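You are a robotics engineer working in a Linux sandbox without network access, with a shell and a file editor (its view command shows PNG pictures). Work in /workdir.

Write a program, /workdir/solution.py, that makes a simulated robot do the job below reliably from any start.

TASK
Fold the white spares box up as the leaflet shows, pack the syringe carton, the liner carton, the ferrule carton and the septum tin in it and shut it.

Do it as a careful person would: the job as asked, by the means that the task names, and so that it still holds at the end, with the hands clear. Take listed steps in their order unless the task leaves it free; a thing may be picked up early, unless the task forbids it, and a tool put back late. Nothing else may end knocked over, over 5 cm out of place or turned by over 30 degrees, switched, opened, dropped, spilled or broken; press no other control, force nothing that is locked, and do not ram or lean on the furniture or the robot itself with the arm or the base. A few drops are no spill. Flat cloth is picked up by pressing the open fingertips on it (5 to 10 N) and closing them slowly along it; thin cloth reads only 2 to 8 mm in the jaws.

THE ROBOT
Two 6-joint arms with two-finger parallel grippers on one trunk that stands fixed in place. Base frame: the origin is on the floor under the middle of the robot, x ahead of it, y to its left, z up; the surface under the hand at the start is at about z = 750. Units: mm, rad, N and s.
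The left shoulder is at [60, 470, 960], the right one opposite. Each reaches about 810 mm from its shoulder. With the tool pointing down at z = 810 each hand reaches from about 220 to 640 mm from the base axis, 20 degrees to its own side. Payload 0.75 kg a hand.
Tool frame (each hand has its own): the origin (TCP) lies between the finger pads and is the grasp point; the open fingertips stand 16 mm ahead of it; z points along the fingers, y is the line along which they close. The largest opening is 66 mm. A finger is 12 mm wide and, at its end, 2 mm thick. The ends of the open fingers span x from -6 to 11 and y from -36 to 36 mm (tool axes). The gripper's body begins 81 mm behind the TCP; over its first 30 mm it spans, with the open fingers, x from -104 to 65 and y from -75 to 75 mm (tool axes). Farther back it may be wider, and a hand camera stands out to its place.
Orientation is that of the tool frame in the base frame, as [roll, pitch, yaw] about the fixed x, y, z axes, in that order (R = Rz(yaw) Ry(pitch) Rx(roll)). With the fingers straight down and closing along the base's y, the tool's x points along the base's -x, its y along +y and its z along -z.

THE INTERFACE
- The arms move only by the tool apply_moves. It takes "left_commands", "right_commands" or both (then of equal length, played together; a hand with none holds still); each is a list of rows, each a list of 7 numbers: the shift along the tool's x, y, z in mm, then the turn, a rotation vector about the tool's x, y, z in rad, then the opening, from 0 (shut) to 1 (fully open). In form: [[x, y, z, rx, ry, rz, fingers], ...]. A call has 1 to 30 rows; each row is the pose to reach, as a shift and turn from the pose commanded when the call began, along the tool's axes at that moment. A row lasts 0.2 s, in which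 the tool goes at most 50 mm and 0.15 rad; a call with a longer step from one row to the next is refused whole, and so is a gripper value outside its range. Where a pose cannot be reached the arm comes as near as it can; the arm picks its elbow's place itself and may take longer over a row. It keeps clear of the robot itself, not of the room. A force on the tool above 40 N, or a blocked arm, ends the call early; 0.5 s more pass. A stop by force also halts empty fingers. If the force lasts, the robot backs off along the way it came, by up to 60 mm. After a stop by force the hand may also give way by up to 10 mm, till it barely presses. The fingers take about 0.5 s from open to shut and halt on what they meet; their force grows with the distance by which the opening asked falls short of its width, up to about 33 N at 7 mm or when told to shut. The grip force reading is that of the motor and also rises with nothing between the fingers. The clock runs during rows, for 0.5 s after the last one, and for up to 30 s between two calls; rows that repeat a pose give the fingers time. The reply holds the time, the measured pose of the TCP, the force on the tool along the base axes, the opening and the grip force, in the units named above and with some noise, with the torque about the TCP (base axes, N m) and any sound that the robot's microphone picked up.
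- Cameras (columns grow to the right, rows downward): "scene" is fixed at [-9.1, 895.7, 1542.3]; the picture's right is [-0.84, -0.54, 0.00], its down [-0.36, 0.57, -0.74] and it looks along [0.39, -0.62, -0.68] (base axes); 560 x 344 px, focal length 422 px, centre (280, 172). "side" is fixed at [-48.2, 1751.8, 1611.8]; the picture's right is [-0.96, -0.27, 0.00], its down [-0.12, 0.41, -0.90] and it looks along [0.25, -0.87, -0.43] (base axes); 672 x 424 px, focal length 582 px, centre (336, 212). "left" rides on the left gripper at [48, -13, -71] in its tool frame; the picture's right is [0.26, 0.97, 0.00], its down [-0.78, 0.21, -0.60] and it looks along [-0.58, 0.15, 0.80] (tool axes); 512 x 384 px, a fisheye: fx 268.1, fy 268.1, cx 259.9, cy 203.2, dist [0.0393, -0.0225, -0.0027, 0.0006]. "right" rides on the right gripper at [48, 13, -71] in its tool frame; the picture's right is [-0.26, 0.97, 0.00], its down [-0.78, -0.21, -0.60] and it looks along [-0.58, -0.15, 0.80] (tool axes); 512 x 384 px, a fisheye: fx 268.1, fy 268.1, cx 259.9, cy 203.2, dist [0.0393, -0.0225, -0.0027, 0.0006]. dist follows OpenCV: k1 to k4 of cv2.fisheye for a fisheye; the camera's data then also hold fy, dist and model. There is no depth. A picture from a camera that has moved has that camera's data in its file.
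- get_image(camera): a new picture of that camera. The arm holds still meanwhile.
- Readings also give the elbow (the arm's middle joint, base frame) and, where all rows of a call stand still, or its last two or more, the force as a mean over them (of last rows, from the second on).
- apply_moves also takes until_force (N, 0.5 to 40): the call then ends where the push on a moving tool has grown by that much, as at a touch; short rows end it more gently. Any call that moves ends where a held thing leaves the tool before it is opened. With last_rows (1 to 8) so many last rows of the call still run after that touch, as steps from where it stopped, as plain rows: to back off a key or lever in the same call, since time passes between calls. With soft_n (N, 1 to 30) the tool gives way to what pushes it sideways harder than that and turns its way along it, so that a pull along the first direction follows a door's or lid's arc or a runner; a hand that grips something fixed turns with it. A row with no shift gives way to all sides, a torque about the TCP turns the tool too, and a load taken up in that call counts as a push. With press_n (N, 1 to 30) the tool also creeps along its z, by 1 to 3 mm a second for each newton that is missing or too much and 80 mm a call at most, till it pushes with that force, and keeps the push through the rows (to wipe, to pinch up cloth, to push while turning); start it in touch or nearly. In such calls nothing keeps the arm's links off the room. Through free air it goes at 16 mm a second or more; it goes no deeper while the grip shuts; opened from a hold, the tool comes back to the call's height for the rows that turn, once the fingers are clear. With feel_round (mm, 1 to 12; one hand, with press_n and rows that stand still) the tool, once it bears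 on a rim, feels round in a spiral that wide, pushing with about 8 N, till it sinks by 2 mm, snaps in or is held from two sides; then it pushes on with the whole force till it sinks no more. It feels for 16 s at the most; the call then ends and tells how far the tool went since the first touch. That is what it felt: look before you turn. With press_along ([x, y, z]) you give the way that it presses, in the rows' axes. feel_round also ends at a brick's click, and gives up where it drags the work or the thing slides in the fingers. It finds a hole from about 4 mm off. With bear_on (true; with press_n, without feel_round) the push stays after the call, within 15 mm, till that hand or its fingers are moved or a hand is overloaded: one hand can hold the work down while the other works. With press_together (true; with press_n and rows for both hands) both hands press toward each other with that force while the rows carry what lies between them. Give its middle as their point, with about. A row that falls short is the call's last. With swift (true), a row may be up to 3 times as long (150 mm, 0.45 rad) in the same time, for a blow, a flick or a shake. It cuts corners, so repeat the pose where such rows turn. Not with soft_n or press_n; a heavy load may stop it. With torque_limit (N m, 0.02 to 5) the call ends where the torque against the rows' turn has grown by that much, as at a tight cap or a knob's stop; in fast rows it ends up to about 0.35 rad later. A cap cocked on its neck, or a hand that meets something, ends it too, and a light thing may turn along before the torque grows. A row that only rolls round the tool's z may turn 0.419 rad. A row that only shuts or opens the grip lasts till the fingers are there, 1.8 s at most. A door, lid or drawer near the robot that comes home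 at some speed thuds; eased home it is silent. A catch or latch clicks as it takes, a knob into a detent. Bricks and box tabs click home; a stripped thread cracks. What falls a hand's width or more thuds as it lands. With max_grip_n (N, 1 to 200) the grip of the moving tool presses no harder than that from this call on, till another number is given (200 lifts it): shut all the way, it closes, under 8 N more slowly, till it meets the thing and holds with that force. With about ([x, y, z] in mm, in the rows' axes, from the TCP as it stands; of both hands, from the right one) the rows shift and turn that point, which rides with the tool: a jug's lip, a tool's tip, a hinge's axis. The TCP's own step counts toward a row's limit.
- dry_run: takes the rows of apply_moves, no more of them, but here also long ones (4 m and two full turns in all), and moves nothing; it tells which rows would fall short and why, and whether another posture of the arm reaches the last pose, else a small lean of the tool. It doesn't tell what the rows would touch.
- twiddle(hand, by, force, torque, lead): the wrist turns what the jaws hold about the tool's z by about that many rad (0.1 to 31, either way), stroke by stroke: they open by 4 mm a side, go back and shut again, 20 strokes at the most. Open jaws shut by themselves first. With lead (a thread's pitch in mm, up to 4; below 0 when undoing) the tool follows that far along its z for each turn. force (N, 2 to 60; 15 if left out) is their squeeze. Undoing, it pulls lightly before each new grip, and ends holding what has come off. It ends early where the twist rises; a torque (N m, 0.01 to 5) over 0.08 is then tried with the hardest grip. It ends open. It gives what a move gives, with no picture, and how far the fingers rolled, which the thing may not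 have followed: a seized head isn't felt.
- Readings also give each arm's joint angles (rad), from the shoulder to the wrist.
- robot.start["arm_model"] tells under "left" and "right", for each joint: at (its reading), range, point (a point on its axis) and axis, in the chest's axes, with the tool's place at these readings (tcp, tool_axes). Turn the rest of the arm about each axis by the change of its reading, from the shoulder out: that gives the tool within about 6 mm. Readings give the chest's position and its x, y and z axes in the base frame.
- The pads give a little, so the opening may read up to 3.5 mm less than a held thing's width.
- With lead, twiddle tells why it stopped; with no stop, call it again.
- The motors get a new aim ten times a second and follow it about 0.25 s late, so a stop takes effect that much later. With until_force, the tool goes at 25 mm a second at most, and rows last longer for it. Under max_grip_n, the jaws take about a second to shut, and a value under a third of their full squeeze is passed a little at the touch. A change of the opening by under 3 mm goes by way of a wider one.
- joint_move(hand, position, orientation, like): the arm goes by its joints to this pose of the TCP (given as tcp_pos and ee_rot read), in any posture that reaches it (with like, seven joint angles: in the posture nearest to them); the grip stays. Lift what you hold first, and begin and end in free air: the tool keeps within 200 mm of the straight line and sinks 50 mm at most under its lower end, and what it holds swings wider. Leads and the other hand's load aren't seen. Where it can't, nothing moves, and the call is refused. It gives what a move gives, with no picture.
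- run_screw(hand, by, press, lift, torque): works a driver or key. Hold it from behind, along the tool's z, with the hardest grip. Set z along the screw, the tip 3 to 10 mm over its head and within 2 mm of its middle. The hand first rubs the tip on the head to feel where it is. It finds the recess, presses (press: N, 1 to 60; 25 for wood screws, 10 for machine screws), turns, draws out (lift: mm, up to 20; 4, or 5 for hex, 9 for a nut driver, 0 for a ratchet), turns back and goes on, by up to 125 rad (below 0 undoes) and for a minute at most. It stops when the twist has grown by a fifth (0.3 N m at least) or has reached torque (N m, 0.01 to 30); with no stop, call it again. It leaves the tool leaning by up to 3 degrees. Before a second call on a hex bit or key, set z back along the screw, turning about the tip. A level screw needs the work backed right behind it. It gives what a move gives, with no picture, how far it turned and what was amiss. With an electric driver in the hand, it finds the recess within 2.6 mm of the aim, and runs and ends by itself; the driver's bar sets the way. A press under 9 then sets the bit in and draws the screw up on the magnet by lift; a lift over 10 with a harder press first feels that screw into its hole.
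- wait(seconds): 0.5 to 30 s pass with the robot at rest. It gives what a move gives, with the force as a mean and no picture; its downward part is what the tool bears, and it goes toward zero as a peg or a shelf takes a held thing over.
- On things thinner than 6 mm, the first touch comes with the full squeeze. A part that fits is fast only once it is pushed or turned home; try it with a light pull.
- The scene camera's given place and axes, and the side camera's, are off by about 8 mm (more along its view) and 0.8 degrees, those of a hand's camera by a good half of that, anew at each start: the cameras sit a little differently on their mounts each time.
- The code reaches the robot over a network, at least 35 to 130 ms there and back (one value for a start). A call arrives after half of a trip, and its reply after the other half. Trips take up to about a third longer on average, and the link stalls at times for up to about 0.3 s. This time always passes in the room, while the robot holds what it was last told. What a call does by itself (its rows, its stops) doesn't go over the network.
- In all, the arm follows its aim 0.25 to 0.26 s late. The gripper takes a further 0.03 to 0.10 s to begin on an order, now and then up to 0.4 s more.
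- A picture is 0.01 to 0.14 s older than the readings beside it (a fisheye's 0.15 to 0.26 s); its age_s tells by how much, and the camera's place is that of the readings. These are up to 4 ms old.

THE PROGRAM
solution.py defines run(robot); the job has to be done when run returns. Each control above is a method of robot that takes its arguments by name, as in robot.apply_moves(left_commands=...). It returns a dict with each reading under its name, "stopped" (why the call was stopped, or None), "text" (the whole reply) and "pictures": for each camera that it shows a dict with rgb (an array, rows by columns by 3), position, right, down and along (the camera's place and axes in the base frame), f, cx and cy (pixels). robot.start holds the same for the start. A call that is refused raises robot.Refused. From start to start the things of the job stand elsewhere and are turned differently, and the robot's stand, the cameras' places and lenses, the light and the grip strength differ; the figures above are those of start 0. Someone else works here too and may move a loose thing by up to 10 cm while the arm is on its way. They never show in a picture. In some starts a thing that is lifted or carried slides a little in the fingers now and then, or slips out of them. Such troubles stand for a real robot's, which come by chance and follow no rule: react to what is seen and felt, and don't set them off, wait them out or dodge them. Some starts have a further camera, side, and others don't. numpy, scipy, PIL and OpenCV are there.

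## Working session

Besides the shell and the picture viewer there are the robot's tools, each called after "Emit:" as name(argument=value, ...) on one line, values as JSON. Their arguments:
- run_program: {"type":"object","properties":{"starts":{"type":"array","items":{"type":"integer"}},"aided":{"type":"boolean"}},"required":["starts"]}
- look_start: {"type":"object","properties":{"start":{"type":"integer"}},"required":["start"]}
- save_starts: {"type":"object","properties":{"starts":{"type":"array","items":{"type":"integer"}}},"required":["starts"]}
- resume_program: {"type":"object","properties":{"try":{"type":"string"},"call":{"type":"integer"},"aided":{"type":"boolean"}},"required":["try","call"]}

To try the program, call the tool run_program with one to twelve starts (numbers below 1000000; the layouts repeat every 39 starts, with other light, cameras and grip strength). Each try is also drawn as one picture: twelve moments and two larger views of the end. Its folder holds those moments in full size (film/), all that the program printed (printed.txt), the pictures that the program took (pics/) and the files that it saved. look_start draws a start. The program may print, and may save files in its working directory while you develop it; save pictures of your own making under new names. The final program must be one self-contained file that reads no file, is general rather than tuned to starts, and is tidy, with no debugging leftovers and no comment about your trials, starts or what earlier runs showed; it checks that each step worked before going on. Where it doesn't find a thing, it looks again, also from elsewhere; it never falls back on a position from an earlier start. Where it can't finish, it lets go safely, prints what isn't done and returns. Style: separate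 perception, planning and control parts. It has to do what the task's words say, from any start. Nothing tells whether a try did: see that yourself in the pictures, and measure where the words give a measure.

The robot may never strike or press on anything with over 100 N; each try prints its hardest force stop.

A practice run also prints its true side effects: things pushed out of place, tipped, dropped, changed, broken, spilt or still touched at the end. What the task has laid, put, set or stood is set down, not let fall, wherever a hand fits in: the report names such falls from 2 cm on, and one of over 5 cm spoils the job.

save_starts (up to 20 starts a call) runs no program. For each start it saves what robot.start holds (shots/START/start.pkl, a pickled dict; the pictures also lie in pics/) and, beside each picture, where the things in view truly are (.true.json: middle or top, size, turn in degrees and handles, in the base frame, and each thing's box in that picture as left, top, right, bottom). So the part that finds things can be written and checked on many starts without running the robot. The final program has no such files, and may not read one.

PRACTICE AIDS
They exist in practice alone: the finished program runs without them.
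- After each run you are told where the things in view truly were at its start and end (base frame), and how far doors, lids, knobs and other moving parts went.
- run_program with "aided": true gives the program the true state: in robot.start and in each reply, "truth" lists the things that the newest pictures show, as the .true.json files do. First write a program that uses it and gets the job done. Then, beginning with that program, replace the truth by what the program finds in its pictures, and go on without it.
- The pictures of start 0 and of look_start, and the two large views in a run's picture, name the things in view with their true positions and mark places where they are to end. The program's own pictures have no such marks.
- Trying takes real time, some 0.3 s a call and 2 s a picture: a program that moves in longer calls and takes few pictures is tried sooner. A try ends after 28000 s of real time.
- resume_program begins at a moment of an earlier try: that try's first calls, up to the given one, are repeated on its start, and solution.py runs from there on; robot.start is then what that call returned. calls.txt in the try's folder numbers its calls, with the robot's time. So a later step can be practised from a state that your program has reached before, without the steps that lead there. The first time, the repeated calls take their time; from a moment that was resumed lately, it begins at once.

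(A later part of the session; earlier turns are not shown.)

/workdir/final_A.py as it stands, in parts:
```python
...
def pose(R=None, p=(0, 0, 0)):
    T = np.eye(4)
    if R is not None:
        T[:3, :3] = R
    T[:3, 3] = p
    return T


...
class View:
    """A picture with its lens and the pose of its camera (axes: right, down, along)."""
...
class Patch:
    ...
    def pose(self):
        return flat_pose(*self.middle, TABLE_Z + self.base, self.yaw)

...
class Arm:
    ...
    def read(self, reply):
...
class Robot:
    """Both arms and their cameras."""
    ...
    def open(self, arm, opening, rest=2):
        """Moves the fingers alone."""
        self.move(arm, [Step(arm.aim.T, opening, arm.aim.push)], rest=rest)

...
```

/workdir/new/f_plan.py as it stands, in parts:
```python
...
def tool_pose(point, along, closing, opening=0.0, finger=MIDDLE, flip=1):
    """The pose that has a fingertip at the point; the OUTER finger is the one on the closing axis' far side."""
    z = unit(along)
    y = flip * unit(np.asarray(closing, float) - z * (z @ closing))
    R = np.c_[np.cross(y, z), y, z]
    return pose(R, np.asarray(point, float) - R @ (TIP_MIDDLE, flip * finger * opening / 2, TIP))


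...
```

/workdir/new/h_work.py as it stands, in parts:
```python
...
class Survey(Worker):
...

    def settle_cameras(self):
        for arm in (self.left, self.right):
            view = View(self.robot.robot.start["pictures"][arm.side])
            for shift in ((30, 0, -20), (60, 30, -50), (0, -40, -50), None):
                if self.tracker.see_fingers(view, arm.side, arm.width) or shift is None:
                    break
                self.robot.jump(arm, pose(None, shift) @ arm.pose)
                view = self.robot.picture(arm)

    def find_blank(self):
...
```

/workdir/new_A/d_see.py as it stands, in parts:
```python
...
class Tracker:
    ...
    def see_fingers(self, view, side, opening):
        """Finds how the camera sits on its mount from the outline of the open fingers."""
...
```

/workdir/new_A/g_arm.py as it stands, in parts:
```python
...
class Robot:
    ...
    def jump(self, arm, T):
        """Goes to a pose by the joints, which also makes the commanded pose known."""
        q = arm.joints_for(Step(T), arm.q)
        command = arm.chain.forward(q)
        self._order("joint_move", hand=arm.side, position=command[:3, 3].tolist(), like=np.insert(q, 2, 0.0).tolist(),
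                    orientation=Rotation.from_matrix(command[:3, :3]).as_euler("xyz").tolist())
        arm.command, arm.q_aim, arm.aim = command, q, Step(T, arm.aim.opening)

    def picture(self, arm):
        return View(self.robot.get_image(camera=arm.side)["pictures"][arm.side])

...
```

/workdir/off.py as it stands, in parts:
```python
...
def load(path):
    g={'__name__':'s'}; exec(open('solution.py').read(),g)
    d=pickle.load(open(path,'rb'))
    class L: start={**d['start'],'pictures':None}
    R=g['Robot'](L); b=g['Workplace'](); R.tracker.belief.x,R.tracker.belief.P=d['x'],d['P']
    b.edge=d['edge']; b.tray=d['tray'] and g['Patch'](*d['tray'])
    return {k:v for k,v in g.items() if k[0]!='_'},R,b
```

View /workdir/runs/098_start97/film.png

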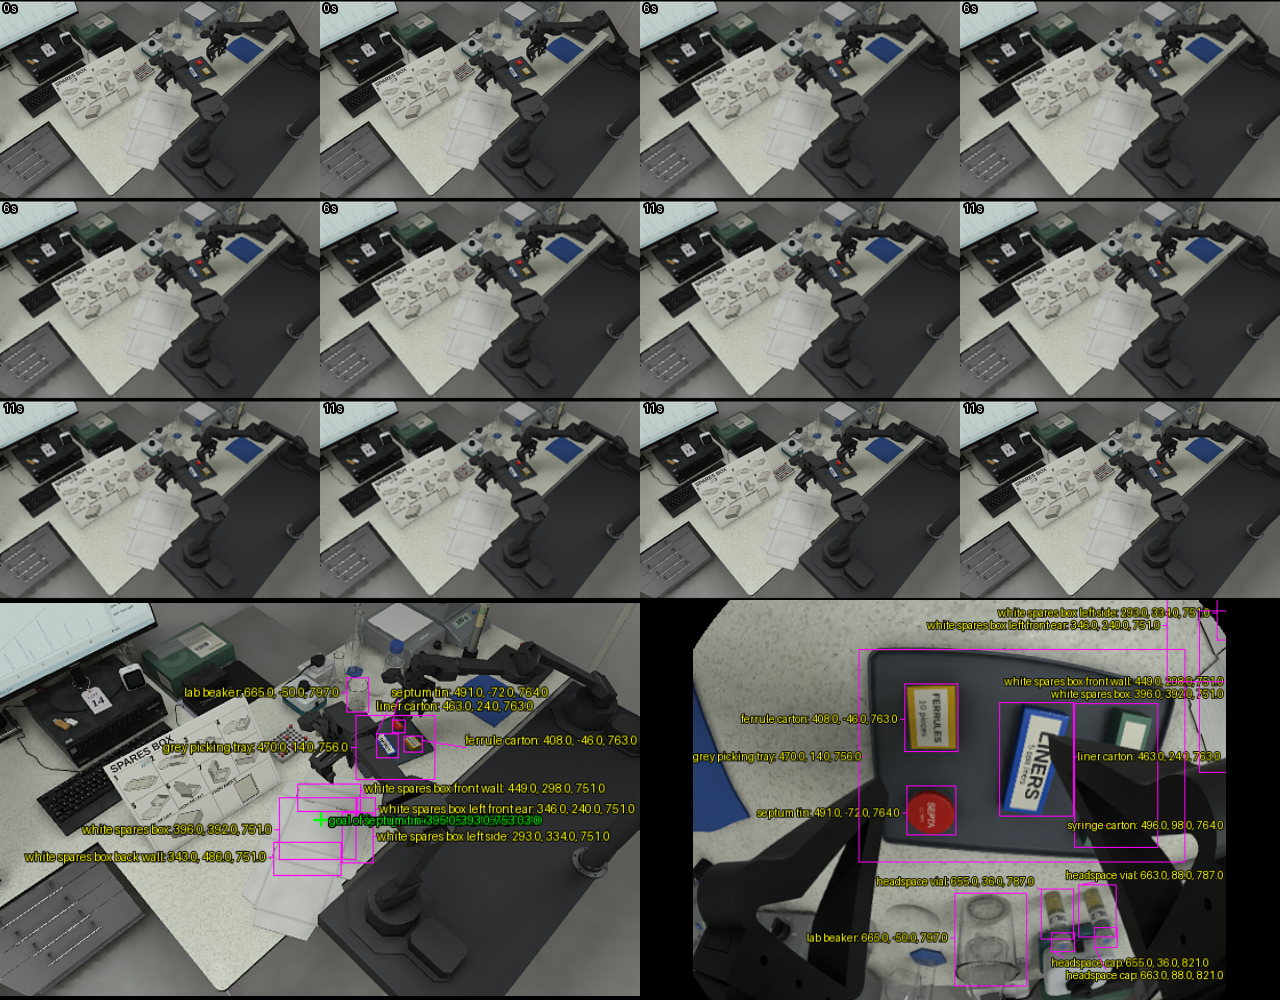

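```bash
cd /workdir && sed -n '/def see_fingers/,/def find_blank/p' new/d_see.py; cat > sf.py <<'E'
import glob,pickle,numpy as np
g={'__name__':'s'}; exec(open('final_A.py').read(),g); globals().update({k:v for k,v in g.items() if k[0]!='_'})
for s in range(39):
    st=pickle.load(open(f'shots/{s}/start.pkl','rb'))
    class L: start=st
    R=Robot(L); out=[]
    for a in (R.left,R.right):
        out.append((bool(R.tracker.see_fingers(View(st['pictures'][a.side]),a.side,a.width)),a.pose[:3,3].round().tolist()))
    print(s,out)
E
python3 sf.py; for d in runs/097_* runs/09[456]_*; do echo -n "$d: "; head -n 4 $d/calls.txt | cut -c1-50 | tr '\n' '|'; echo; done | grep -v "^$" | cut -c1-220 | head -60
```

```text
    def see_fingers(self, view, side, opening):
        """Finds how the camera sits on its mount from the outline of the open fingers."""
        belief, eye = self.belief, self.eyes[side]
        at = belief.at[side + " mount"]
        grey = view.rgb.astype(np.float32).mean(2)
        x, P, good = belief.x.copy(), belief.P, 0
        for spread in (9, 5, 2.5, 1.2, 0.8):
            camera = eye.mount @ from_six(x[at])
            ends, centres = [], []
            for s in (-1, 1):
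                corners = finger_corners(opening, s)
                seen = apply(inv(camera), corners)
                hull = cv2.convexHull((seen[:, :2] / seen[:, 2:]).astype(np.float32), returnPoints=False).ravel()
                for i, j in zip(hull, np.roll(hull, 1)):
                    if abs(i - j) == 4 or (abs(i - j) == 2 and max(i, j) < 4):
                        for t in np.linspace(0.1, 0.9, 6) if abs(i - j) == 4 else (0.3, 0.5, 0.7):
                            ends.append([corners[i] + (corners[j] - corners[i]) * (t + d) for d in (-0.03, 0, 0.03)])
                            centres.append(corners.mean(0))
            ends = np.array(ends)
            line = view.project(ends, camera)
            normal = (line[:, 2] - line[:, 0]) @ [[0, 1], [-1, 0]]
            normal *= (np.sign(((line[:, 1] - view.project(centres, camera)) * normal).sum(1))
                       / np.linalg.norm(normal, axis=1))[:, None]
            offsets = np.arange(-3 * spread - 3, 3 * spread + 3.1, 0.25)
            profile = view.sample(grey, line[:, :, None] + offsets[None, None, :, None] * normal[:, None, None]).mean(1)
            response = ndimage.gaussian_filter1d(profile, 3, 1, order=1) * (np.roll(profile, 10, 1) < 75)
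            offset, height = best_peaks(offsets, response, np.full(len(line), 1.5 * spread), 3.0)
            ok = height > 0
            J = np.zeros((len(line), len(x)))
            J[:, at] = -self._slopes(view, camera, ends[:, 1], normal) @ own_twists(camera)
            x, P, weight = belief.solve(x, J[ok], offset[ok], np.full(ok.sum(), 0.3 + 0.1 * spread), 1.2 * spread)
            good = (weight > 0.6).sum() / len(line)
        if good > 0.7:
            belief.x, belief.P = x, P
        return good > 0.7

    def find_blank(self, view, side, near):
0 [(True, [358.0, 216.0, 1017.0]), (True, [344.0, -83.0, 1002.0])]
1 [(True, [314.0, 164.0, 1046.0]), (True, [280.0, -78.0, 1080.0])]
2 [(True, [328.0, 134.0, 1015.0]), (True, [267.0, -114.0, 1064.0])]
3 [(True, [327.0, 137.0, 999.0]), (True, [322.0, -147.0, 1047.0])]
4 [(True, [261.0, 127.0, 1079.0]), (True, [385.0, -162.0, 979.0])]
5 [(True, [373.0, 189.0, 997.0]), (True, [326.0, -140.0, 1005.0])]
6 [(True, [373.0, 268.0, 1051.0]), (True, [352.0, -37.0, 956.0])]
7 [(True, [386.0, 331.0, 1045.0]), (True, [351.0, -40.0, 955.0])]
8 [(True, [305.0, 180.0, 1081.0]), (True, [275.0, -93.0, 1054.0])]
9 [(True, [282.0, 69.0, 1061.0]), (True, [393.0, -249.0, 1028.0])]
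10 [(True, [336.0, 112.0, 995.0]), (True, [320.0, -153.0, 1065.0])]
11 [(True, [403.0, 222.0, 989.0]), (True, [342.0, -93.0, 1023.0])]
12 [(True, [394.0, 140.0, 957.0]), (True, [327.0, -134.0, 1060.0])]
13 [(True, [274.0, 96.0, 1080.0]), (True, [357.0, -219.0, 1067.0])]
14 [(True, [353.0, 26.0, 1003.0]), (True, [404.0, -321.0, 1026.0])]
15 [(True, [414.0, 260.0, 984.0]), (True, [330.0, -128.0, 1010.0])]
16 [(True, [348.0, 347.0, 1052.0]), (True, [352.0, -38.0, 956.0])]
17 [(True, [421.0, 291.0, 1015.0]), (True, [334.0, -118.0, 1030.0])]
18 [(True, [421.0, 275.0, 1022.0]), (True, [270.0, -107.0, 1064.0])]
19 [(True, [372.0, 422.0, 1058.0]), (False, [353.0, -14.0, 955.0])]
20 [(True, [362.0, 209.0, 1008.0]), (True, [348.0, -60.0, 998.0])]
21 [(True, [377.0, 181.0, 979.0]), (True, [417.0, -234.0, 1017.0])]
22 [(True, [325.0, 142.0, 1059.0]), (True, [326.0, -138.0, 1027.0])]
23 [(True, [374.0, 267.0, 982.0]), (True, [333.0, -122.0, 1027.0])]
24 [(True, [353.0, 31.0, 1006.0]), (True, [355.0, -221.0, 1018.0])]
25 [(True, [321.0, 150.0, 1011.0]), (True, [332.0, -124.0, 1046.0])]
26 [(True, [356.0, 220.0, 1063.0]), (True, [332.0, -123.0, 1024.0])]
27 [(False, [262.0, 125.0, 1070.0]), (True, [280.0, -75.0, 1057.0])]
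28 [(True, [315.0, 162.0, 1070.0]), (True, [382.0, -169.0, 989.0])]
29 [(True, [280.0, 78.0, 1074.0]), (True, [311.0, -170.0, 1056.0])]
30 [(True, [342.0, 90.0, 1012.0]), (True, [365.0, -204.0, 1025.0])]
31 [(True, [347.0, 234.0, 1069.0]), (False, [343.0, -87.0, 1007.0])]
32 [(True, [365.0, 204.0, 1036.0]), (True, [276.0, -90.0, 1080.0])]
33 [(True, [324.0, 144.0, 1020.0]), (True, [337.0, -106.0, 998.0])]
34 [(True, [278.0, 85.0, 1066.0]), (True, [370.0, -195.0, 1039.0])]
35 [(True, [319.0, 154.0, 1057.0]), (True, [328.0, -132.0, 1047.0])]
36 [(True, [361.0, 328.0, 1051.0]), (True, [285.0, -53.0, 1047.0])]
37 [(True, [325.0, 141.0, 1032.0]), (True, [378.0, -177.0, 998.0])]
38 [(True, [315.0, 162.0, 1061.0]), (True, [367.0, -201.0, 1008.0])]
runs/097_start437: 1 1.2 s joint_move|2 2.2 s apply_moves|3 2.2 s get_image|4 9.8 s apply_moves|
runs/097_start478: 1 1.4 s joint_move|2 2.3 s apply_moves|3 2.4 s get_image|4 10.4 s apply_moves|
runs/097_start519: 1 1.2 s joint_move|2 2.3 s apply_moves|3 2.4 s get_image|4 9.7 s apply_moves|
runs/097_start561: 1 1.2 s joint_move|2 2.2 s apply_moves|3 2.4 s get_image|4 10.1 s apply_moves|
runs/097_start603: 1 1.3 s joint_move|2 2.3 s apply_moves|3 2.4 s get_image|4 9.7 s apply_moves|
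runs/097_start644: 1 1.3 s joint_move|2 2.3 s apply_moves|3 2.3 s get_image|4 9.7 s apply_moves|
runs/097_start686: 1 1.4 s joint_move|2 2.4 s apply_moves|3 2.5 s get_image|4 10.7 s apply_moves|
runs/097_start727: 1 1.3 s joint_move|2 2.3 s apply_moves|3 2.4 s get_image|4 9.8 s apply_moves|
runs/097_start767: 1 1.3 s joint_move|2 2.4 s apply_moves|3 2.4 s get_image|4 10.4 s apply_moves|
runs/097_start808: 1 1.3 s joint_move|2 2.3 s apply_moves|3 2.3 s get_image|4 8.9 s apply_moves|
runs/097_start849: 1 1.4 s joint_move|2 2.5 s apply_moves|3 2.6 s get_image|4 10.3 s apply_moves|
runs/097_start893: 1 1.2 s joint_move|2 2.1 s apply_moves|3 2.1 s get_image|4 9.9 s apply_moves|
runs/094_start313: 1 1.4 s joint_move|2 2.4 s apply_moves|3 2.5 s get_image|4 9.4 s apply_moves|
runs/094_start316: 1 1.5 s joint_move|2 2.5 s apply_moves|3 2.6 s get_image|4 10.0 s apply_moves|
runs/094_start319: 1 1.0 s joint_move|2 2.0 s apply_moves|3 2.1 s get_image|4 9.9 s apply_moves|
runs/094_start321: 1 1.4 s joint_move|2 2.3 s apply_moves|3 2.4 s get_image|4 8.8 s apply_moves|
runs/094_start323: 1 1.4 s joint_move|2 2.4 s apply_moves|3 2.5 s get_image|4 9.4 s apply_moves|
runs/094_start325: 1 1.4 s joint_move|2 2.4 s apply_moves|3 2.4 s get_image|4 9.6 s apply_moves|
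runs/094_start331: 1 1.1 s joint_move|2 2.1 s apply_moves|3 2.1 s get_image|4 10.3 s apply_moves|
runs/094_start334: 1 1.4 s joint_move|2 2.4 s apply_moves|3 2.4 s get_image|4 9.7 s apply_moves|
runs/094_start339: 1 1.3 s joint_move|2 2.3 s apply_moves|3 2.4 s get_image|4 10.3 s apply_moves|
runs/094_start341: 1 1.4 s joint_move|2 2.4 s apply_moves|3 2.6 s get_image|4 10.7 s apply_moves|
runs/094_start343: 1 0.9 s joint_move|2 1.0 s get_image|3 2.1 s joint_move|4 2.2 s get_image|
runs/094_start345: 1 1.2 s joint_move|2 2.2 s apply_moves|3 2.3 s get_image|4 9.2 s apply_moves|
runs/095_start313: 1 1.4 s joint_move|2 2.4 s apply_moves|3 2.5 s get_image|4 9.4 s apply_moves|
runs/095_start314: 1 1.3 s joint_move|2 2.3 s apply_moves|3 2.3 s get_image|4 10.3 s apply_moves|
runs/095_start321: 1 1.4 s joint_move|2 2.4 s apply_moves|3 2.4 s get_image|4 10.6 s apply_moves|
runs/095_start323: 1 1.4 s joint_move|2 2.4 s apply_moves|3 2.6 s get_image|4 9.3 s apply_moves|
runs/095_start326: 1 1.5 s joint_move|2 2.5 s apply_moves|3 2.6 s get_image|4 10.2 s apply_moves|
runs/095_start328: 1 1.1 s joint_move|2 2.0 s apply_moves|3 2.1 s get_image|4 10.4 s apply_moves|
runs/095_start339: 1 1.3 s joint_move|2 2.3 s apply_moves|3 2.4 s get_image|4 9.1 s apply_moves|
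runs/095_start341: 1 1.4 s joint_move|2 2.5 s apply_moves|3 2.6 s get_image|4 9.8 s apply_moves|
runs/095_start348: 1 1.1 s joint_move|2 2.1 s apply_moves|3 2.1 s get_image|4 10.1 s apply_moves|
runs/095_start349: 1 1.3 s joint_move|2 2.3 s apply_moves|3 2.4 s get_image|4 10.3 s apply_moves|
runs/096_start313: 1 1.4 s joint_move|2 2.4 s apply_moves|3 2.5 s get_image|4 9.6 s apply_moves|
runs/096_start314: 1 1.3 s joint_move|2 2.3 s apply_moves|3 2.3 s get_image|4 10.0 s apply_moves|
runs/096_start321: 1 1.4 s joint_move|2 2.4 s apply_moves|3 2.4 s get_image|4 10.1 s apply_moves|
runs/096_start326: 1 1.5 s joint_move|2 2.5 s apply_moves|3 2.6 s get_image|4 9.9 s apply_moves|
runs/096_start339: 1 1.3 s joint_move|2 2.3 s apply_moves|3 2.4 s get_image|4 10.1 s apply_moves|
runs/096_start348: 1 1.1 s joint_move|2 2.1 s apply_moves|3 2.1 s get_image|4 10.3 s apply_moves|
```

```bash
cd /workdir && cat > st_test.py <<'E'
STANDS = {'left': [((370, 300, 1000), (-0.3, 0, -1), Y), ((350, 280, 920), (-0.3, 0, -1), Y), ((380, 250, 920), (0, 0, -1), (-1, 0.5, 0))],
          'right': [((330, -380, 960), (0,0,-1), Y), ((290, -150, 900), (-0.2, 0, -1), Y), ((290, -300, 900), (-0.2, 0, -1), Y), ((320, -20, 900), (0, 0.2, -1), Y), ((300, -60, 900), (0, 0.2, -1), (-1, 0.5, 0)),
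                    ((300, -200, 880), (0, 0, -1), (-1, 0.5, 0)), ((300, -200, 880), (0, 0, -1), (1, 0.5, 0)), ((350, 90, 880), (0, 0.6, -1), Y)]}
def run(robot):
    R = Robot(robot); b = R.tracker.belief; x, P = b.x.copy(), b.P.copy()
    for arm in (R.left, R.right):
        at = b.at[arm.side + ' mount']
        for st in [None] + STANDS[arm.side]:
            try:
                if st: R.jump(arm, tool_pose(*st))
                v = R.picture(arm) if st else View(robot.start['pictures'][arm.side])
                ok = R.tracker.see_fingers(v, arm.side, arm.width); print(arm.side, st and st[0], ok, (b.x[at] * (1, 1, 1, 57, 57, 57)).round(1))
            except Trouble as e: print(arm.side, st, 'TROUBLE', e)
            b.x, b.P = x.copy(), P.copy()
        if arm is R.left: R.jump(arm, tool_pose((400, 330, 1010), -Z, Y))
E
./mk st_test.py; grep -n "mount" new/*.py | head -20
```

```text
ok
new/d_see.py:48:    """How a hand and its camera truly lie, given the readings: joint offsets, sag and mount."""
new/d_see.py:54:        self.mount = pose(Rotation.from_matrix(axes).as_matrix(), (48.1, -s * 12.85, -71.1))
new/d_see.py:57:        belief.add(side + " mount", [2.2, 2.2, 5, 0.005, 0.005, 0.005])
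new/d_see.py:89:        return tool, tool @ self.mount @ from_six(x[at[self.side + " mount"]])
new/d_see.py:95:                self.side + " base": np.eye(6, 3), "play": own_twists(tool), self.side + " mount": own_twists(camera)}
new/d_see.py:301:        return eye.chain.inverse(view.T @ inv(eye.mount), near)
new/d_see.py:430:        """Finds how the camera sits on its mount from the outline of the open fingers."""
new/d_see.py:432:        at = belief.at[side + " mount"]
new/d_see.py:436:            camera = eye.mount @ from_six(x[at])
new/g_arm.py:8:    """One arm. Friction keeps each joint short of its command, by an amount that is learnt on the way."""
```

Emit:
run_program(starts=[97,136,31,27,16,14])

```text
start 97: the program ran to its end; ended at 20 s after 23 calls; force stops 0; side effects: none; picture: runs/099_start97/film.png
truly, at the start (base frame, mm): white spares box middle [396.0, 392.0, 751.0], turned 29.0 degrees; syringe carton middle [496.0, 98.0, 764.0], turned -15.0 degrees; white spares box inside top [395.0, 393.0, 753.0], turned 29.0 degrees; liner carton middle [463.0, 24.0, 763.0], turned -20.0 degrees; ferrule carton middle [408.0, -46.0, 763.0], turned -13.0 degrees; septum tin middle [491.0, -72.0, 764.0], turned -17.0 degrees; grey picking tray middle [470.0, 14.0, 756.0], turned -17.0 degrees; white spares box left side middle [293.0, 334.0, 751.0], turned to 0.0 degrees (shut 90.0, open 0.0); white spares box front wall middle [449.0, 298.0, 751.0], turned to -0.0 degrees (shut 90.0, open 0.0); white spares box left front ear middle [346.0, 240.0, 751.0], turned to -0.0 degrees (shut 90.0, open 0.0); white spares box back wall middle [343.0, 486.0, 751.0], turned to -0.0 degrees (shut 90.0, open 0.0); white spares box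 left back ear middle [240.0, 428.0, 751.0], turned to 0.0 degrees (shut 90.0, open 0.0); white spares box wall top middle [464.0, 272.0, 751.0], turned to -0.0 degrees (shut 90.0, open 0.0); white spares box inner wall middle [478.0, 246.0, 751.0], turned to -0.0 degrees (shut 90.0, open 0.0); white spares box right side middle [499.0, 450.0, 751.0], turned to -0.0 degrees (shut 90.0, open 0.0); headspace cap middle [655.0, 36.0, 821.0], turned -90.0 degrees
truly, at the end (base frame, mm): white spares box middle [396.0, 392.0, 751.0], turned 29.0 degrees; syringe carton middle [496.0, 98.0, 764.0], turned -15.0 degrees; white spares box inside top [395.0, 393.0, 753.0], turned 29.0 degrees; liner carton middle [463.0, 24.0, 763.0], turned -20.0 degrees; ferrule carton middle [408.0, -46.0, 763.0], turned -13.0 degrees; septum tin middle [491.0, -72.0, 764.0], turned -17.0 degrees; grey picking tray middle [470.0, 14.0, 756.0], turned -17.0 degrees; white spares box left front ear middle [346.0, 240.0, 751.0], turned to -0.0 degrees (shut 90.0, open 0.0); white spares box inner wall middle [478.0, 246.0, 751.0], turned to -0.0 degrees (shut 90.0, open 0.0); white spares box wall top middle [464.0, 272.0, 751.0], turned to -0.0 degrees (shut 90.0, open 0.0); white spares box front wall middle [449.0, 298.0, 751.0], turned to -0.0 degrees (shut 90.0, open 0.0); white spares box left side middle [293.0, 334.0, 751.0], turned to 0.0 degrees (shut 90.0, open 0.0); white spares box right front ear middle [552.0, 356.0, 751.0], turned to -0.0 degrees (shut 90.0, open 0.0); white spares box right side middle [499.0, 450.0, 751.0], turned to -0.0 degrees (shut 90.0, open 0.0); white spares box back wall middle [343.0, 486.0, 751.0], turned to -0.0 degrees (shut 90.0, open 0.0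); headspace cap middle [655.0, 36.0, 821.0], turned -90.0 degrees
truly, parts that move: white spares box left side turns from 90 (shut) to 0 (open) degrees: 0 at the start, 0 to 0 on the way, 0 at the end; white spares box front wall turns from 90 (shut) to 0 (open) degrees: -0 at the start, -0 to -0 on the way, -0 at the end; white spares box left front ear turns from 90 (shut) to 0 (open) degrees: -0 at the start, -0 to -0 on the way, -0 at the end; white spares box back wall turns from 90 (shut) to 0 (open) degrees: -0 at the start, -0 to -0 on the way, -0 at the end; white spares box left back ear turns from 90 (shut) to 0 (open) degrees: 0 at the start, 0 to 0 on the way, 0 at the end; white spares box wall top turns from 90 (shut) to 0 (open) degrees: -0 at the start, -0 to -0 on the way, -0 at the end; white spares box inner wall turns from 90 (shut) to 0 (open) degrees: -0 at the start, -0 to -0 on the way, -0 at the end; white spares box right side turns from 90 (shut) to 0 (open) degrees: -0 at the start, -0 to -0 on the way, -0 at the end
left None True [-3.2 -4.4  4.8  0.2 -0.1  0.1]
left (370, 300, 1000) True [-3.2 -4.4  4.8  0.1 -0.1  0.1]
left (350, 280, 920) True [-3.3 -4.4  4.8  0.2 -0.1  0.1]
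left (380, 250, 920) True [-3.2 -4.4  4.8  0.2 -0.1  0.1]
right None False [0. 0. 0. 0. 0. 0.]
right (330, -380, 960) True [-0.7  3.2 -6.5  0.1  0.1 -0.1]
right (290, -150, 900) True [-0.6  3.1 -6.4  0.   0.  -0.1]
right (290, -300, 900) False [0. 0. 0. 0. 0. 0.]
right (320, -20, 900) True [-0.5  3.2 -6.5  0.  -0.  -0.2]
right (300, -60, 900) True [-0.7  3.2 -6.4  0.1  0.1 -0.1]
right (300, -200, 880) True [-0.7  3.2 -6.4  0.1  0.1 -0.1]
right (300, -200, 880) True [-0.7  3.2 -6.4  0.1  0.1 -0.1]
right (350, 90, 880) True [-0.7  3.3 -6.5  0.1  0.1 -0.2]

start 136: the program ran to its end; ended at 21 s after 23 calls; force stops 0; side effects: none; picture: runs/099_start136/film.png
truly, at the start (base frame, mm): white spares box middle [396.0, 392.0, 751.0], turned 29.0 degrees; syringe carton middle [496.0, 98.0, 764.0], turned -15.0 degrees; white spares box inside top [395.0, 393.0, 753.0], turned 29.0 degrees; liner carton middle [463.0, 24.0, 763.0], turned -20.0 degrees; ferrule carton middle [408.0, -46.0, 763.0], turned -13.0 degrees; septum tin middle [491.0, -72.0, 764.0], turned -17.0 degrees; grey picking tray middle [470.0, 14.0, 756.0], turned -17.0 degrees; white spares box left front ear middle [346.0, 240.0, 751.0], turned to -0.0 degrees (shut 90.0, open 0.0); headspace cap middle [655.0, 36.0, 821.0], turned -90.0 degrees; white spares box inner wall middle [478.0, 246.0, 751.0], turned to -0.0 degrees (shut 90.0, open 0.0); white spares box left side middle [293.0, 334.0, 751.0], turned to 0.0 degrees (shut 90.0, open 0.0); white spares box wall top middle [464.0, 272.0, 751.0], turned to -0.0 degrees (shut 90.0, open 0.0); headspace cap middle [663.0, 88.0, 821.0], turned -90.0 degrees; headspace vial middle [655.0, 36.0, 787.0], turned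 -90.0 degrees; white spares box left back ear middle [240.0, 428.0, 751.0], turned to 0.0 degrees (shut 90.0, open 0.0); headspace cap middle [655.0, 140.0, 821.0], turned -90.0 degrees
truly, at the end (base frame, mm): white spares box middle [396.0, 392.0, 751.0], turned 29.0 degrees; syringe carton middle [496.0, 98.0, 764.0], turned -15.0 degrees; white spares box inside top [395.0, 393.0, 753.0], turned 29.0 degrees; liner carton middle [463.0, 24.0, 763.0], turned -20.0 degrees; ferrule carton middle [408.0, -46.0, 763.0], turned -13.0 degrees; septum tin middle [491.0, -72.0, 764.0], turned -17.0 degrees; grey picking tray middle [470.0, 14.0, 756.0], turned -17.0 degrees; white spares box left front ear middle [346.0, 240.0, 751.0], turned to -0.0 degrees (shut 90.0, open 0.0); white spares box inner wall middle [478.0, 246.0, 751.0], turned to -0.0 degrees (shut 90.0, open 0.0); white spares box wall top middle [464.0, 272.0, 751.0], turned to -0.0 degrees (shut 90.0, open 0.0); white spares box front wall middle [449.0, 298.0, 751.0], turned to -0.0 degrees (shut 90.0, open 0.0); white spares box left side middle [293.0, 334.0, 751.0], turned to 0.0 degrees (shut 90.0, open 0.0); white spares box right front ear middle [552.0, 356.0, 751.0], turned to -0.0 degrees (shut 90.0, open 0.0); white spares box right side middle [499.0, 450.0, 751.0], turned to -0.0 degrees (shut 90.0, open 0.0); headspace cap middle [655.0, 36.0, 821.0], turned -90.0 degrees; white spares box back wall middle [343.0, 486.0, 751.0], turned to -0.0 degrees (shut 90.0, open 0.0)
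truly, parts that move: white spares box left front ear turns from 90 (shut) to 0 (open) degrees: -0 at the start, -0 to -0 on the way, -0 at the end; white spares box inner wall turns from 90 (shut) to 0 (open) degrees: -0 at the start, -0 to -0 on the way, -0 at the end; white spares box left side turns from 90 (shut) to 0 (open) degrees: 0 at the start, 0 to 0 on the way, 0 at the end; white spares box wall top turns from 90 (shut) to 0 (open) degrees: -0 at the start, -0 to -0 on the way, -0 at the end; white spares box left back ear turns from 90 (shut) to 0 (open) degrees: 0 at the start, 0 to 0 on the way, 0 at the end; white spares box front wall turns from 90 (shut) to 0 (open) degrees: -0 at the start, -0 to -0 on the way, -0 at the end; white spares box right front ear turns from 90 (shut) to 0 (open) degrees: -0 at the start, -0 to -0 on the way, -0 at the end; white spares box back wall turns from 90 (shut) to 0 (open) degrees: -0 at the start, -0 to -0 on the way, -0 at the end
left None True [ 1.4  2.8  1.8 -0.   0.1  0. ]
left (370, 300, 1000) True [ 1.5  2.8  1.8 -0.   0.1  0. ]
left (350, 280, 920) True [ 1.5  2.8  1.8 -0.   0.1  0. ]
left (380, 250, 920) True [ 1.5  2.8  1.8 -0.1  0.1  0. ]
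right None False [0. 0. 0. 0. 0. 0.]
right (330, -380, 960) True [-1.1 -1.3 -0.1  0.2  0.   0.2]
right (290, -150, 900) True [-1.  -1.3 -0.2  0.2 -0.   0.2]
right (290, -300, 900) True [-1.2 -1.3 -0.2  0.2  0.   0.2]
right (320, -20, 900) True [-1.1 -1.2 -0.2  0.3 -0.   0.2]
right (300, -60, 900) True [-1.1 -1.3 -0.1  0.2 -0.   0.2]
right (300, -200, 880) True [-1.1 -1.3 -0.1  0.2  0.   0.2]
right (300, -200, 880) True [-1.1 -1.3 -0.1  0.2  0.   0.2]
right (350, 90, 880) False [0. 0. 0. 0. 0. 0.]

start 31: the program ran to its end; ended at 20 s after 23 calls; force stops 0; side effects: none; picture: runs/099_start31/film.png
truly, at the start (base frame, mm): white spares box middle [442.0, 306.0, 751.0], turned 0.0 degrees; syringe carton middle [509.0, -12.0, 764.0], turned -39.0 degrees; white spares box inside top [442.0, 308.0, 753.0], turned 0.0 degrees; liner carton middle [450.0, -67.0, 763.0], turned -44.0 degrees; ferrule carton middle [371.0, -110.0, 763.0], turned -37.0 degrees; septum tin middle [437.0, -166.0, 764.0], turned -41.0 degrees; grey picking tray middle [452.0, -79.0, 756.0], turned -41.0 degrees; white spares box left front ear middle [323.0, 199.0, 751.0], turned to -0.0 degrees (shut 90.0, open 0.0); white spares box left side middle [324.0, 307.0, 751.0], turned to 0.0 degrees (shut 90.0, open 0.0); white spares box front wall middle [441.0, 198.0, 751.0], turned to -0.0 degrees (shut 90.0, open 0.0); white spares box wall top middle [441.0, 168.0, 751.0], turned to -0.0 degrees (shut 90.0, open 0.0); white spares box inner wall middle [441.0, 139.0, 751.0], turned to -0.0 degrees (shut 90.0, open 0.0); white spares box left back ear middle [324.0, 414.0, 751.0], turned to 0.0 degrees (shut 90.0, open 0.0); headspace cap middle [655.0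, -14.0, 821.0], turned -90.0 degrees; white spares box back wall middle [442.0, 415.0, 751.0], turned to -0.0 degrees (shut 90.0, open 0.0); white spares box right front ear middle [559.0, 198.0, 751.0], turned to -0.0 degrees (shut 90.0, open 0.0)
truly, at the end (base frame, mm): white spares box middle [442.0, 306.0, 751.0], turned 0.0 degrees; syringe carton middle [509.0, -12.0, 764.0], turned -39.0 degrees; white spares box inside top [442.0, 308.0, 753.0], turned 0.0 degrees; liner carton middle [450.0, -67.0, 763.0], turned -44.0 degrees; ferrule carton middle [371.0, -110.0, 763.0], turned -37.0 degrees; septum tin middle [437.0, -166.0, 764.0], turned -41.0 degrees; white spares box inner wall middle [441.0, 139.0, 751.0], turned to -0.0 degrees (shut 90.0, open 0.0); white spares box left front ear middle [323.0, 199.0, 751.0], turned to -0.0 degrees (shut 90.0, open 0.0); white spares box wall top middle [441.0, 168.0, 751.0], turned to -0.0 degrees (shut 90.0, open 0.0); white spares box front wall middle [441.0, 198.0, 751.0], turned to -0.0 degrees (shut 90.0, open 0.0); grey picking tray middle [452.0, -79.0, 756.0], turned -41.0 degrees; white spares box left side middle [324.0, 307.0, 751.0], turned to 0.0 degrees (shut 90.0, open 0.0); white spares box right front ear middle [559.0, 198.0, 751.0], turned to -0.0 degrees (shut 90.0, open 0.0); white spares box back wall middle [442.0, 415.0, 751.0], turned to -0.0 degrees (shut 90.0, open 0.0); white spares box left back ear middle [324.0, 414.0, 751.0], turned to 0.0 degrees (shut 90.0, open 0.0); white spares box right side middle [560.0, 306.0, 751.0], turned to 0.0 degrees (shut 90.0, open 0.0)
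truly, parts that move: white spares box left front ear turns from 90 (shut) to 0 (open) degrees: -0 at the start, -0 to -0 on the way, -0 at the end; white spares box left side turns from 90 (shut) to 0 (open) degrees: 0 at the start, 0 to 0 on the way, 0 at the end; white spares box front wall turns from 90 (shut) to 0 (open) degrees: -0 at the start, -0 to -0 on the way, -0 at the end; white spares box wall top turns from 90 (shut) to 0 (open) degrees: -0 at the start, -0 to -0 on the way, -0 at the end; white spares box inner wall turns from 90 (shut) to 0 (open) degrees: -0 at the start, -0 to -0 on the way, -0 at the end; white spares box left back ear turns from 90 (shut) to 0 (open) degrees: 0 at the start, 0 to 0 on the way, 0 at the end; white spares box back wall turns from 90 (shut) to 0 (open) degrees: -0 at the start, -0 to -0 on the way, -0 at the end; white spares box right front ear turns from 90 (shut) to 0 (open) degrees: -0 at the start, -0 to -0 on the way, -0 at the end
left None True [ 1.7  0.7  6.4 -0.   0.1  0.1]
left (370, 300, 1000) True [ 1.7  0.8  6.4 -0.   0.   0.1]
left (350, 280, 920) True [ 1.7  0.7  6.3 -0.   0.   0.1]
left (380, 250, 920) True [ 1.7  0.8  6.4 -0.   0.   0.1]
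right None False [0. 0. 0. 0. 0. 0.]
right (330, -380, 960) True [ 6.2  1.9 -4.8 -0.1  0.3 -0.2]
right (290, -150, 900) True [ 6.2  1.9 -4.8 -0.1  0.3 -0.1]
right (290, -300, 900) False [0. 0. 0. 0. 0. 0.]
right (320, -20, 900) True [ 6.1  2.  -4.8 -0.   0.3 -0.1]
right (300, -60, 900) True [ 6.2  2.  -4.8 -0.   0.3 -0.2]
right (300, -200, 880) True [ 6.2  2.  -4.8 -0.   0.3 -0.1]
right (300, -200, 880) True [ 6.1  1.9 -4.8 -0.1  0.4 -0.1]
right (350, 90, 880) True [ 6.1  2.  -4.8 -0.1  0.3 -0.1]

start 27: the program ran to its end; ended at 19 s after 23 calls; force stops 0; side effects: none; picture: runs/099_start27/film.png
truly, at the start (base frame, mm): white spares box middle [404.0, 256.0, 751.0], turned -8.0 degrees; syringe carton middle [502.0, -40.0, 764.0], turned -25.0 degrees; white spares box inside top [404.0, 258.0, 753.0], turned -8.0 degrees; liner carton middle [457.0, -107.0, 763.0], turned -30.0 degrees; ferrule carton middle [390.0, -168.0, 763.0], turned -23.0 degrees; septum tin middle [468.0, -207.0, 764.0], turned -27.0 degrees; white spares box left front ear middle [272.0, 166.0, 751.0], turned to -0.0 degrees (shut 90.0, open 0.0); white spares box inner wall middle [380.0, 90.0, 751.0], turned to -0.0 degrees (shut 90.0, open 0.0); white spares box wall top middle [384.0, 119.0, 751.0], turned to -0.0 degrees (shut 90.0, open 0.0); white spares box front wall middle [389.0, 149.0, 751.0], turned to -0.0 degrees (shut 90.0, open 0.0); white spares box left side middle [287.0, 273.0, 751.0], turned to 0.0 degrees (shut 90.0, open 0.0); grey picking tray middle [462.0, -119.0, 756.0], turned -27.0 degrees; white spares box right front ear middle [505.0, 133.0, 751.0], turned to -0.0 degrees (shut 90.0, open 0.0); white spares box left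 back ear middle [302.0, 379.0, 751.0], turned to 0.0 degrees (shut 90.0, open 0.0); white spares box right side middle [521.0, 239.0, 751.0], turned to 0.0 degrees (shut 90.0, open 0.0); white spares box back wall middle [419.0, 363.0, 751.0], turned to -0.0 degrees (shut 90.0, open 0.0)
truly, at the end (base frame, mm): white spares box middle [404.0, 256.0, 751.0], turned -8.0 degrees; syringe carton middle [502.0, -40.0, 764.0], turned -25.0 degrees; white spares box inside top [404.0, 258.0, 753.0], turned -8.0 degrees; liner carton middle [457.0, -107.0, 763.0], turned -30.0 degrees; ferrule carton middle [390.0, -168.0, 763.0], turned -23.0 degrees; septum tin middle [468.0, -207.0, 764.0], turned -27.0 degrees; white spares box inner wall middle [380.0, 90.0, 751.0], turned to -0.0 degrees (shut 90.0, open 0.0); white spares box wall top middle [384.0, 119.0, 751.0], turned to -0.0 degrees (shut 90.0, open 0.0); white spares box front wall middle [389.0, 149.0, 751.0], turned to -0.0 degrees (shut 90.0, open 0.0); white spares box left front ear middle [272.0, 166.0, 751.0], turned to -0.0 degrees (shut 90.0, open 0.0); white spares box right front ear middle [505.0, 133.0, 751.0], turned to -0.0 degrees (shut 90.0, open 0.0); white spares box left side middle [287.0, 273.0, 751.0], turned to 0.0 degrees (shut 90.0, open 0.0); grey picking tray middle [462.0, -119.0, 756.0], turned -27.0 degrees; white spares box back wall middle [419.0, 363.0, 751.0], turned to -0.0 degrees (shut 90.0, open 0.0); white spares box right side middle [521.0, 239.0, 751.0], turned to 0.0 degrees (shut 90.0, open 0.0); white spares box left back ear middle [302.0, 379.0, 751.0], turned to 0.0 degrees (shut 90.0, open 0.0)
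truly, parts that move: white spares box left front ear turns from 90 (shut) to 0 (open) degrees: -0 at the start, -0 to -0 on the way, -0 at the end; white spares box inner wall turns from 90 (shut) to 0 (open) degrees: -0 at the start, -0 to -0 on the way, -0 at the end; white spares box wall top turns from 90 (shut) to 0 (open) degrees: -0 at the start, -0 to -0 on the way, -0 at the end; white spares box front wall turns from 90 (shut) to 0 (open) degrees: -0 at the start, -0 to -0 on the way, -0 at the end; white spares box left side turns from 90 (shut) to 0 (open) degrees: 0 at the start, 0 to 0 on the way, 0 at the end; white spares box right front ear turns from 90 (shut) to 0 (open) degrees: -0 at the start, -0 to -0 on the way, -0 at the end; white spares box left back ear turns from 90 (shut) to 0 (open) degrees: 0 at the start, 0 to 0 on the way, 0 at the end; white spares box right side turns from 90 (shut) to 0 (open) degrees: 0 at the start, 0 to 0 on the way, 0 at the end
left None False [0. 0. 0. 0. 0. 0.]
left (370, 300, 1000) True [ 4.   2.3  3.1 -0.2  0.1 -0.3]
left (350, 280, 920) True [ 4.   2.3  3.1 -0.2  0.1 -0.4]
left (380, 250, 920) True [ 3.9  2.3  3.1 -0.2  0.1 -0.3]
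right None True [-1.9  3.5 -5.4 -0.1  0.1 -0.2]
right (330, -380, 960) True [-1.8  3.7 -5.5 -0.1  0.  -0.2]
right (290, -150, 900) True [-1.8  3.4 -5.4 -0.2  0.  -0.2]
right (290, -300, 900) True [-1.7  3.4 -5.5 -0.1 -0.  -0.2]
right (320, -20, 900) False [0. 0. 0. 0. 0. 0.]
right (300, -60, 900) False [0. 0. 0. 0. 0. 0.]
right (300, -200, 880) False [0. 0. 0. 0. 0. 0.]
right (300, -200, 880) True [-1.6  3.7 -5.5 -0.1 -0.1 -0.1]
right (350, 90, 880) True [-1.9  3.5 -5.4 -0.1  0.1 -0.2]

start 16: the program ran to its end; ended at 19 s after 23 calls; force stops 0; side effects: none; picture: runs/099_start16/film.png
truly, at the start (base frame, mm): white spares box middle [375.0, 393.0, 751.0], turned 15.0 degrees; syringe carton middle [433.0, -16.0, 764.0], turned -99.0 degrees; white spares box inside top [374.0, 394.0, 753.0], turned 15.0 degrees; liner carton middle [357.0, 9.0, 763.0], turned -104.0 degrees; ferrule carton middle [280.0, 56.0, 763.0], turned -97.0 degrees; septum tin middle [264.0, -29.0, 764.0], turned -101.0 degrees; grey picking tray middle [347.0, 1.0, 756.0], turned -101.0 degrees; headspace cap middle [605.0, 36.0, 821.0], turned -90.0 degrees; lab beaker middle [615.0, -50.0, 797.0], turned -90.0 degrees; white spares box front wall middle [402.0, 288.0, 751.0], turned to -0.0 degrees (shut 90.0, open 0.0); headspace vial middle [605.0, 36.0, 787.0], turned -90.0 degrees; white spares box left side middle [260.0, 363.0, 751.0], turned to 0.0 degrees (shut 90.0, open 0.0); white spares box left front ear middle [288.0, 259.0, 751.0], turned to -0.0 degrees (shut 90.0, open 0.0); white spares box wall top middle [410.0, 259.0, 751.0], turned to -0.0 degrees (shut 90.0, open 0.0); white spares box inner wall middle [417.0, 230.0, 751.0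], turned to -0.0 degrees (shut 90.0, open 0.0); headspace cap middle [605.0, 140.0, 821.0], turned -90.0 degrees
truly, at the end (base frame, mm): white spares box middle [375.0, 393.0, 751.0], turned 15.0 degrees; syringe carton middle [433.0, -16.0, 764.0], turned -99.0 degrees; white spares box inside top [374.0, 394.0, 753.0], turned 15.0 degrees; liner carton middle [357.0, 9.0, 763.0], turned -104.0 degrees; ferrule carton middle [280.0, 56.0, 763.0], turned -97.0 degrees; septum tin middle [264.0, -29.0, 764.0], turned -101.0 degrees; grey picking tray middle [347.0, 1.0, 756.0], turned -101.0 degrees; white spares box inner wall middle [417.0, 230.0, 751.0], turned to -0.0 degrees (shut 90.0, open 0.0); white spares box left front ear middle [288.0, 259.0, 751.0], turned to -0.0 degrees (shut 90.0, open 0.0); white spares box wall top middle [410.0, 259.0, 751.0], turned to -0.0 degrees (shut 90.0, open 0.0); white spares box front wall middle [402.0, 288.0, 751.0], turned to -0.0 degrees (shut 90.0, open 0.0); headspace cap middle [605.0, 36.0, 821.0], turned -90.0 degrees; headspace cap middle [605.0, 140.0, 821.0], turned -90.0 degrees; headspace cap middle [613.0, 88.0, 821.0], turned -90.0 degrees; headspace vial middle [605.0, 36.0, 787.0], turned -90.0 degrees; headspace vial middle [605.0, 140.0, 787.0], turned -90.0 degrees
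truly, parts that move: white spares box front wall turns from 90 (shut) to 0 (open) degrees: -0 at the start, -0 to -0 on the way, -0 at the end; white spares box left side turns from 90 (shut) to 0 (open) degrees: 0 at the start, 0 to 0 on the way, 0 at the end; white spares box left front ear turns from 90 (shut) to 0 (open) degrees: -0 at the start, -0 to -0 on the way, -0 at the end; white spares box wall top turns from 90 (shut) to 0 (open) degrees: -0 at the start, -0 to -0 on the way, -0 at the end; white spares box inner wall turns from 90 (shut) to 0 (open) degrees: -0 at the start, -0 to -0 on the way, -0 at the end; white spares box right front ear turns from 90 (shut) to 0 (open) degrees: -0 at the start, -0 to -0 on the way, -0 at the end; white spares box right side turns from 90 (shut) to 0 (open) degrees: 0 at the start, 0 to 0 on the way, 0 at the end; white spares box back wall turns from 90 (shut) to 0 (open) degrees: -0 at the start, -0 to -0 on the way, -0 at the end
left None True [-1.9  5.5  7.4  0.2  0.2  0.4]
left (370, 300, 1000) True [-1.8  5.5  7.3  0.2  0.2  0.4]
left (350, 280, 920) True [-1.8  5.5  7.3  0.2  0.2  0.4]
left (380, 250, 920) True [-1.8  5.5  7.4  0.2  0.2  0.4]
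right None True [-0.2 -2.4 -0.8  0.2  0.3  0.1]
right (330, -380, 960) True [-0.2 -2.3 -0.9  0.3  0.2  0.1]
right (290, -150, 900) True [-0.1 -2.3 -0.9  0.2  0.2  0.1]
right (290, -300, 900) True [-0.1 -2.3 -0.9  0.3  0.2  0.1]
right (320, -20, 900) True [-0.1 -2.4 -0.8  0.1  0.2  0.1]
right (300, -60, 900) True [-0.2 -2.3 -0.7  0.3  0.2  0.1]
right (300, -200, 880) True [-0.1 -2.4 -0.8  0.2  0.2  0.1]
right (300, -200, 880) True [-0.2 -2.3 -1.   0.2  0.2  0.1]
right (350, 90, 880) True [-0.2 -2.3 -0.9  0.2  0.2  0.1]

start 14: the program ran to its end; ended at 21 s after 23 calls; force stops 0; side effects: none; picture: runs/099_start14/film.png
truly, at the start (base frame, mm): white spares box middle [374.0, 104.0, 751.0], turned -10.0 degrees; syringe carton middle [416.0, -178.0, 764.0], turned -27.0 degrees; white spares box inside top [375.0, 106.0, 753.0], turned -10.0 degrees; liner carton middle [368.0, -243.0, 763.0], turned -32.0 degrees; ferrule carton middle [299.0, -301.0, 763.0], turned -25.0 degrees; septum tin middle [375.0, -343.0, 764.0], turned -29.0 degrees; white spares box front wall middle [355.0, -3.0, 751.0], turned to -0.0 degrees (shut 90.0, open 0.0); white spares box wall top middle [349.0, -32.0, 751.0], turned to -0.0 degrees (shut 90.0, open 0.0); white spares box inner wall middle [344.0, -61.0, 751.0], turned to -0.0 degrees (shut 90.0, open 0.0); white spares box left front ear middle [239.0, 19.0, 751.0], turned to -0.0 degrees (shut 90.0, open 0.0); white spares box right front ear middle [471.0, -23.0, 751.0], turned to -0.0 degrees (shut 90.0, open 0.0); grey picking tray middle [373.0, -255.0, 756.0], turned -29.0 degrees; white spares box left side middle [258.0, 125.0, 751.0], turned to 0.0 degrees (shut 90.0, open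 0.0); white spares box right side middle [490.0, 83.0, 751.0], turned to 0.0 degrees (shut 90.0, open 0.0); cap middle [630.0, -460.0, 879.0], turned -90.0 degrees; white spares box back wall middle [394.0, 210.0, 751.0], turned to -0.0 degrees (shut 90.0, open 0.0)
truly, at the end (base frame, mm): white spares box middle [374.0, 104.0, 751.0], turned -10.0 degrees; syringe carton middle [416.0, -178.0, 764.0], turned -27.0 degrees; white spares box inside top [375.0, 106.0, 753.0], turned -10.0 degrees; liner carton middle [368.0, -243.0, 763.0], turned -32.0 degrees; ferrule carton middle [299.0, -301.0, 763.0], turned -25.0 degrees; septum tin middle [375.0, -343.0, 764.0], turned -29.0 degrees; white spares box front wall middle [355.0, -3.0, 751.0], turned to -0.0 degrees (shut 90.0, open 0.0); white spares box left side middle [258.0, 125.0, 751.0], turned to 0.0 degrees (shut 90.0, open 0.0); white spares box wall top middle [349.0, -32.0, 751.0], turned to -0.0 degrees (shut 90.0, open 0.0); white spares box left front ear middle [239.0, 19.0, 751.0], turned to -0.0 degrees (shut 90.0, open 0.0); white spares box inner wall middle [344.0, -61.0, 751.0], turned to -0.0 degrees (shut 90.0, open 0.0); white spares box right side middle [490.0, 83.0, 751.0], turned to 0.0 degrees (shut 90.0, open 0.0); white spares box back wall middle [394.0, 210.0, 751.0], turned to -0.0 degrees (shut 90.0, open 0.0); white spares box right front ear middle [471.0, -23.0, 751.0], turned to -0.0 degrees (shut 90.0, open 0.0); white spares box left back ear middle [277.0, 231.0, 751.0], turned to 0.0 degrees (shut 90.0, open 0.0); white spares box right back ear middle [510.0, 189.0, 751.0], turned to 0.0 degrees (shut 90.0, open 0.0)
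truly, parts that move: white spares box front wall turns from 90 (shut) to 0 (open) degrees: -0 at the start, -0 to -0 on the way, -0 at the end; white spares box wall top turns from 90 (shut) to 0 (open) degrees: -0 at the start, -0 to -0 on the way, -0 at the end; white spares box inner wall turns from 90 (shut) to 0 (open) degrees: -0 at the start, -0 to -0 on the way, -0 at the end; white spares box left front ear turns from 90 (shut) to 0 (open) degrees: -0 at the start, -0 to -0 on the way, -0 at the end; white spares box right front ear turns from 90 (shut) to 0 (open) degrees: -0 at the start, -0 to -0 on the way, -0 at the end; white spares box left side turns from 90 (shut) to 0 (open) degrees: 0 at the start, 0 to 0 on the way, 0 at the end; white spares box right side turns from 90 (shut) to 0 (open) degrees: 0 at the start, 0 to 0 on the way, 0 at the end; white spares box back wall turns from 90 (shut) to 0 (open) degrees: -0 at the start, -0 to -0 on the way, -0 at the end
left None True [-2.7 -2.1 -6.9  0.  -0.1  0.1]
left (370, 300, 1000) True [-2.7 -2.1 -7.   0.  -0.1  0.1]
left (350, 280, 920) True [-2.7 -2.1 -7.   0.  -0.1  0.1]
left (380, 250, 920) True [-2.7 -2.1 -7.   0.  -0.1  0.1]
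right None True [ 2.6 -0.2  2.5 -0.1  0.2 -0.2]
right (330, -380, 960) False [0. 0. 0. 0. 0. 0.]
right (290, -150, 900) False [0. 0. 0. 0. 0. 0.]
right (290, -300, 900) False [0. 0. 0. 0. 0. 0.]
right (320, -20, 900) False [0. 0. 0. 0. 0. 0.]
right (300, -60, 900) True [ 2.8 -0.2  2.5 -0.   0.1 -0.2]
right (300, -200, 880) False [0. 0. 0. 0. 0. 0.]
right (300, -200, 880) False [0. 0. 0. 0. 0. 0.]
right (350, 90, 880) True [ 2.7 -0.2  2.4 -0.   0.2 -0.2]
```

```bash
cd /workdir && python3 - <<'E'
def sub(path,a,b):
    s=open(path).read(); assert s.count(a)==1,(path,a); open(path,'w').write(s.replace(a,b))
sub('new/h_work.py','''    def settle_cameras(self):
        for arm in (self.left, self.right):
            view = View(self.robot.robot.start["pictures"][arm.side])
            for shift in ((30, 0, -20), (60, 30, -50), (0, -40, -50), None):
                if self.tracker.see_fingers(view, arm.side, arm.width) or shift is None:
                    break
                self.robot.jump(arm, pose(None, shift) @ arm.pose)
                view = self.robot.picture(arm)
''','''    OVER_BENCH = {"left": [((370, 300, 1000), (-0.3, 0, -1), Y), ((350, 280, 920), (-0.3, 0, -1), Y)],
                  "right": [((330, -380, 960), -Z, Y), ((290, -150, 900), (-0.2, 0, -1), Y),
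                            ((300, -60, 900), (0, 0.2, -1), (-1, 0.5, 0)), ((300, -200, 880), -Z, (1, 0.5, 0))]}

    def settle_cameras(self):
        """The dark fingers only show against something bright; where they do not, the hand looks from elsewhere."""
        def jump(arm, T):
            with suppress(Trouble):
                self.robot.jump(arm, T)

        for arm in (self.left, self.right):
            if self.tracker.see_fingers(View(self.robot.robot.start["pictures"][arm.side]), arm.side, arm.width):
                continue
            jump(self.left, self.PARKED["left"])
            for stand in self.OVER_BENCH[arm.side]:
                jump(arm, tool_pose(*stand))
                if self.tracker.see_fingers(self.robot.picture(arm), arm.side, arm.width):
                    break
            jump(arm, self.PARKED[arm.side])
''')
E
./mk "LAST='room'"
```

```text
ok
```

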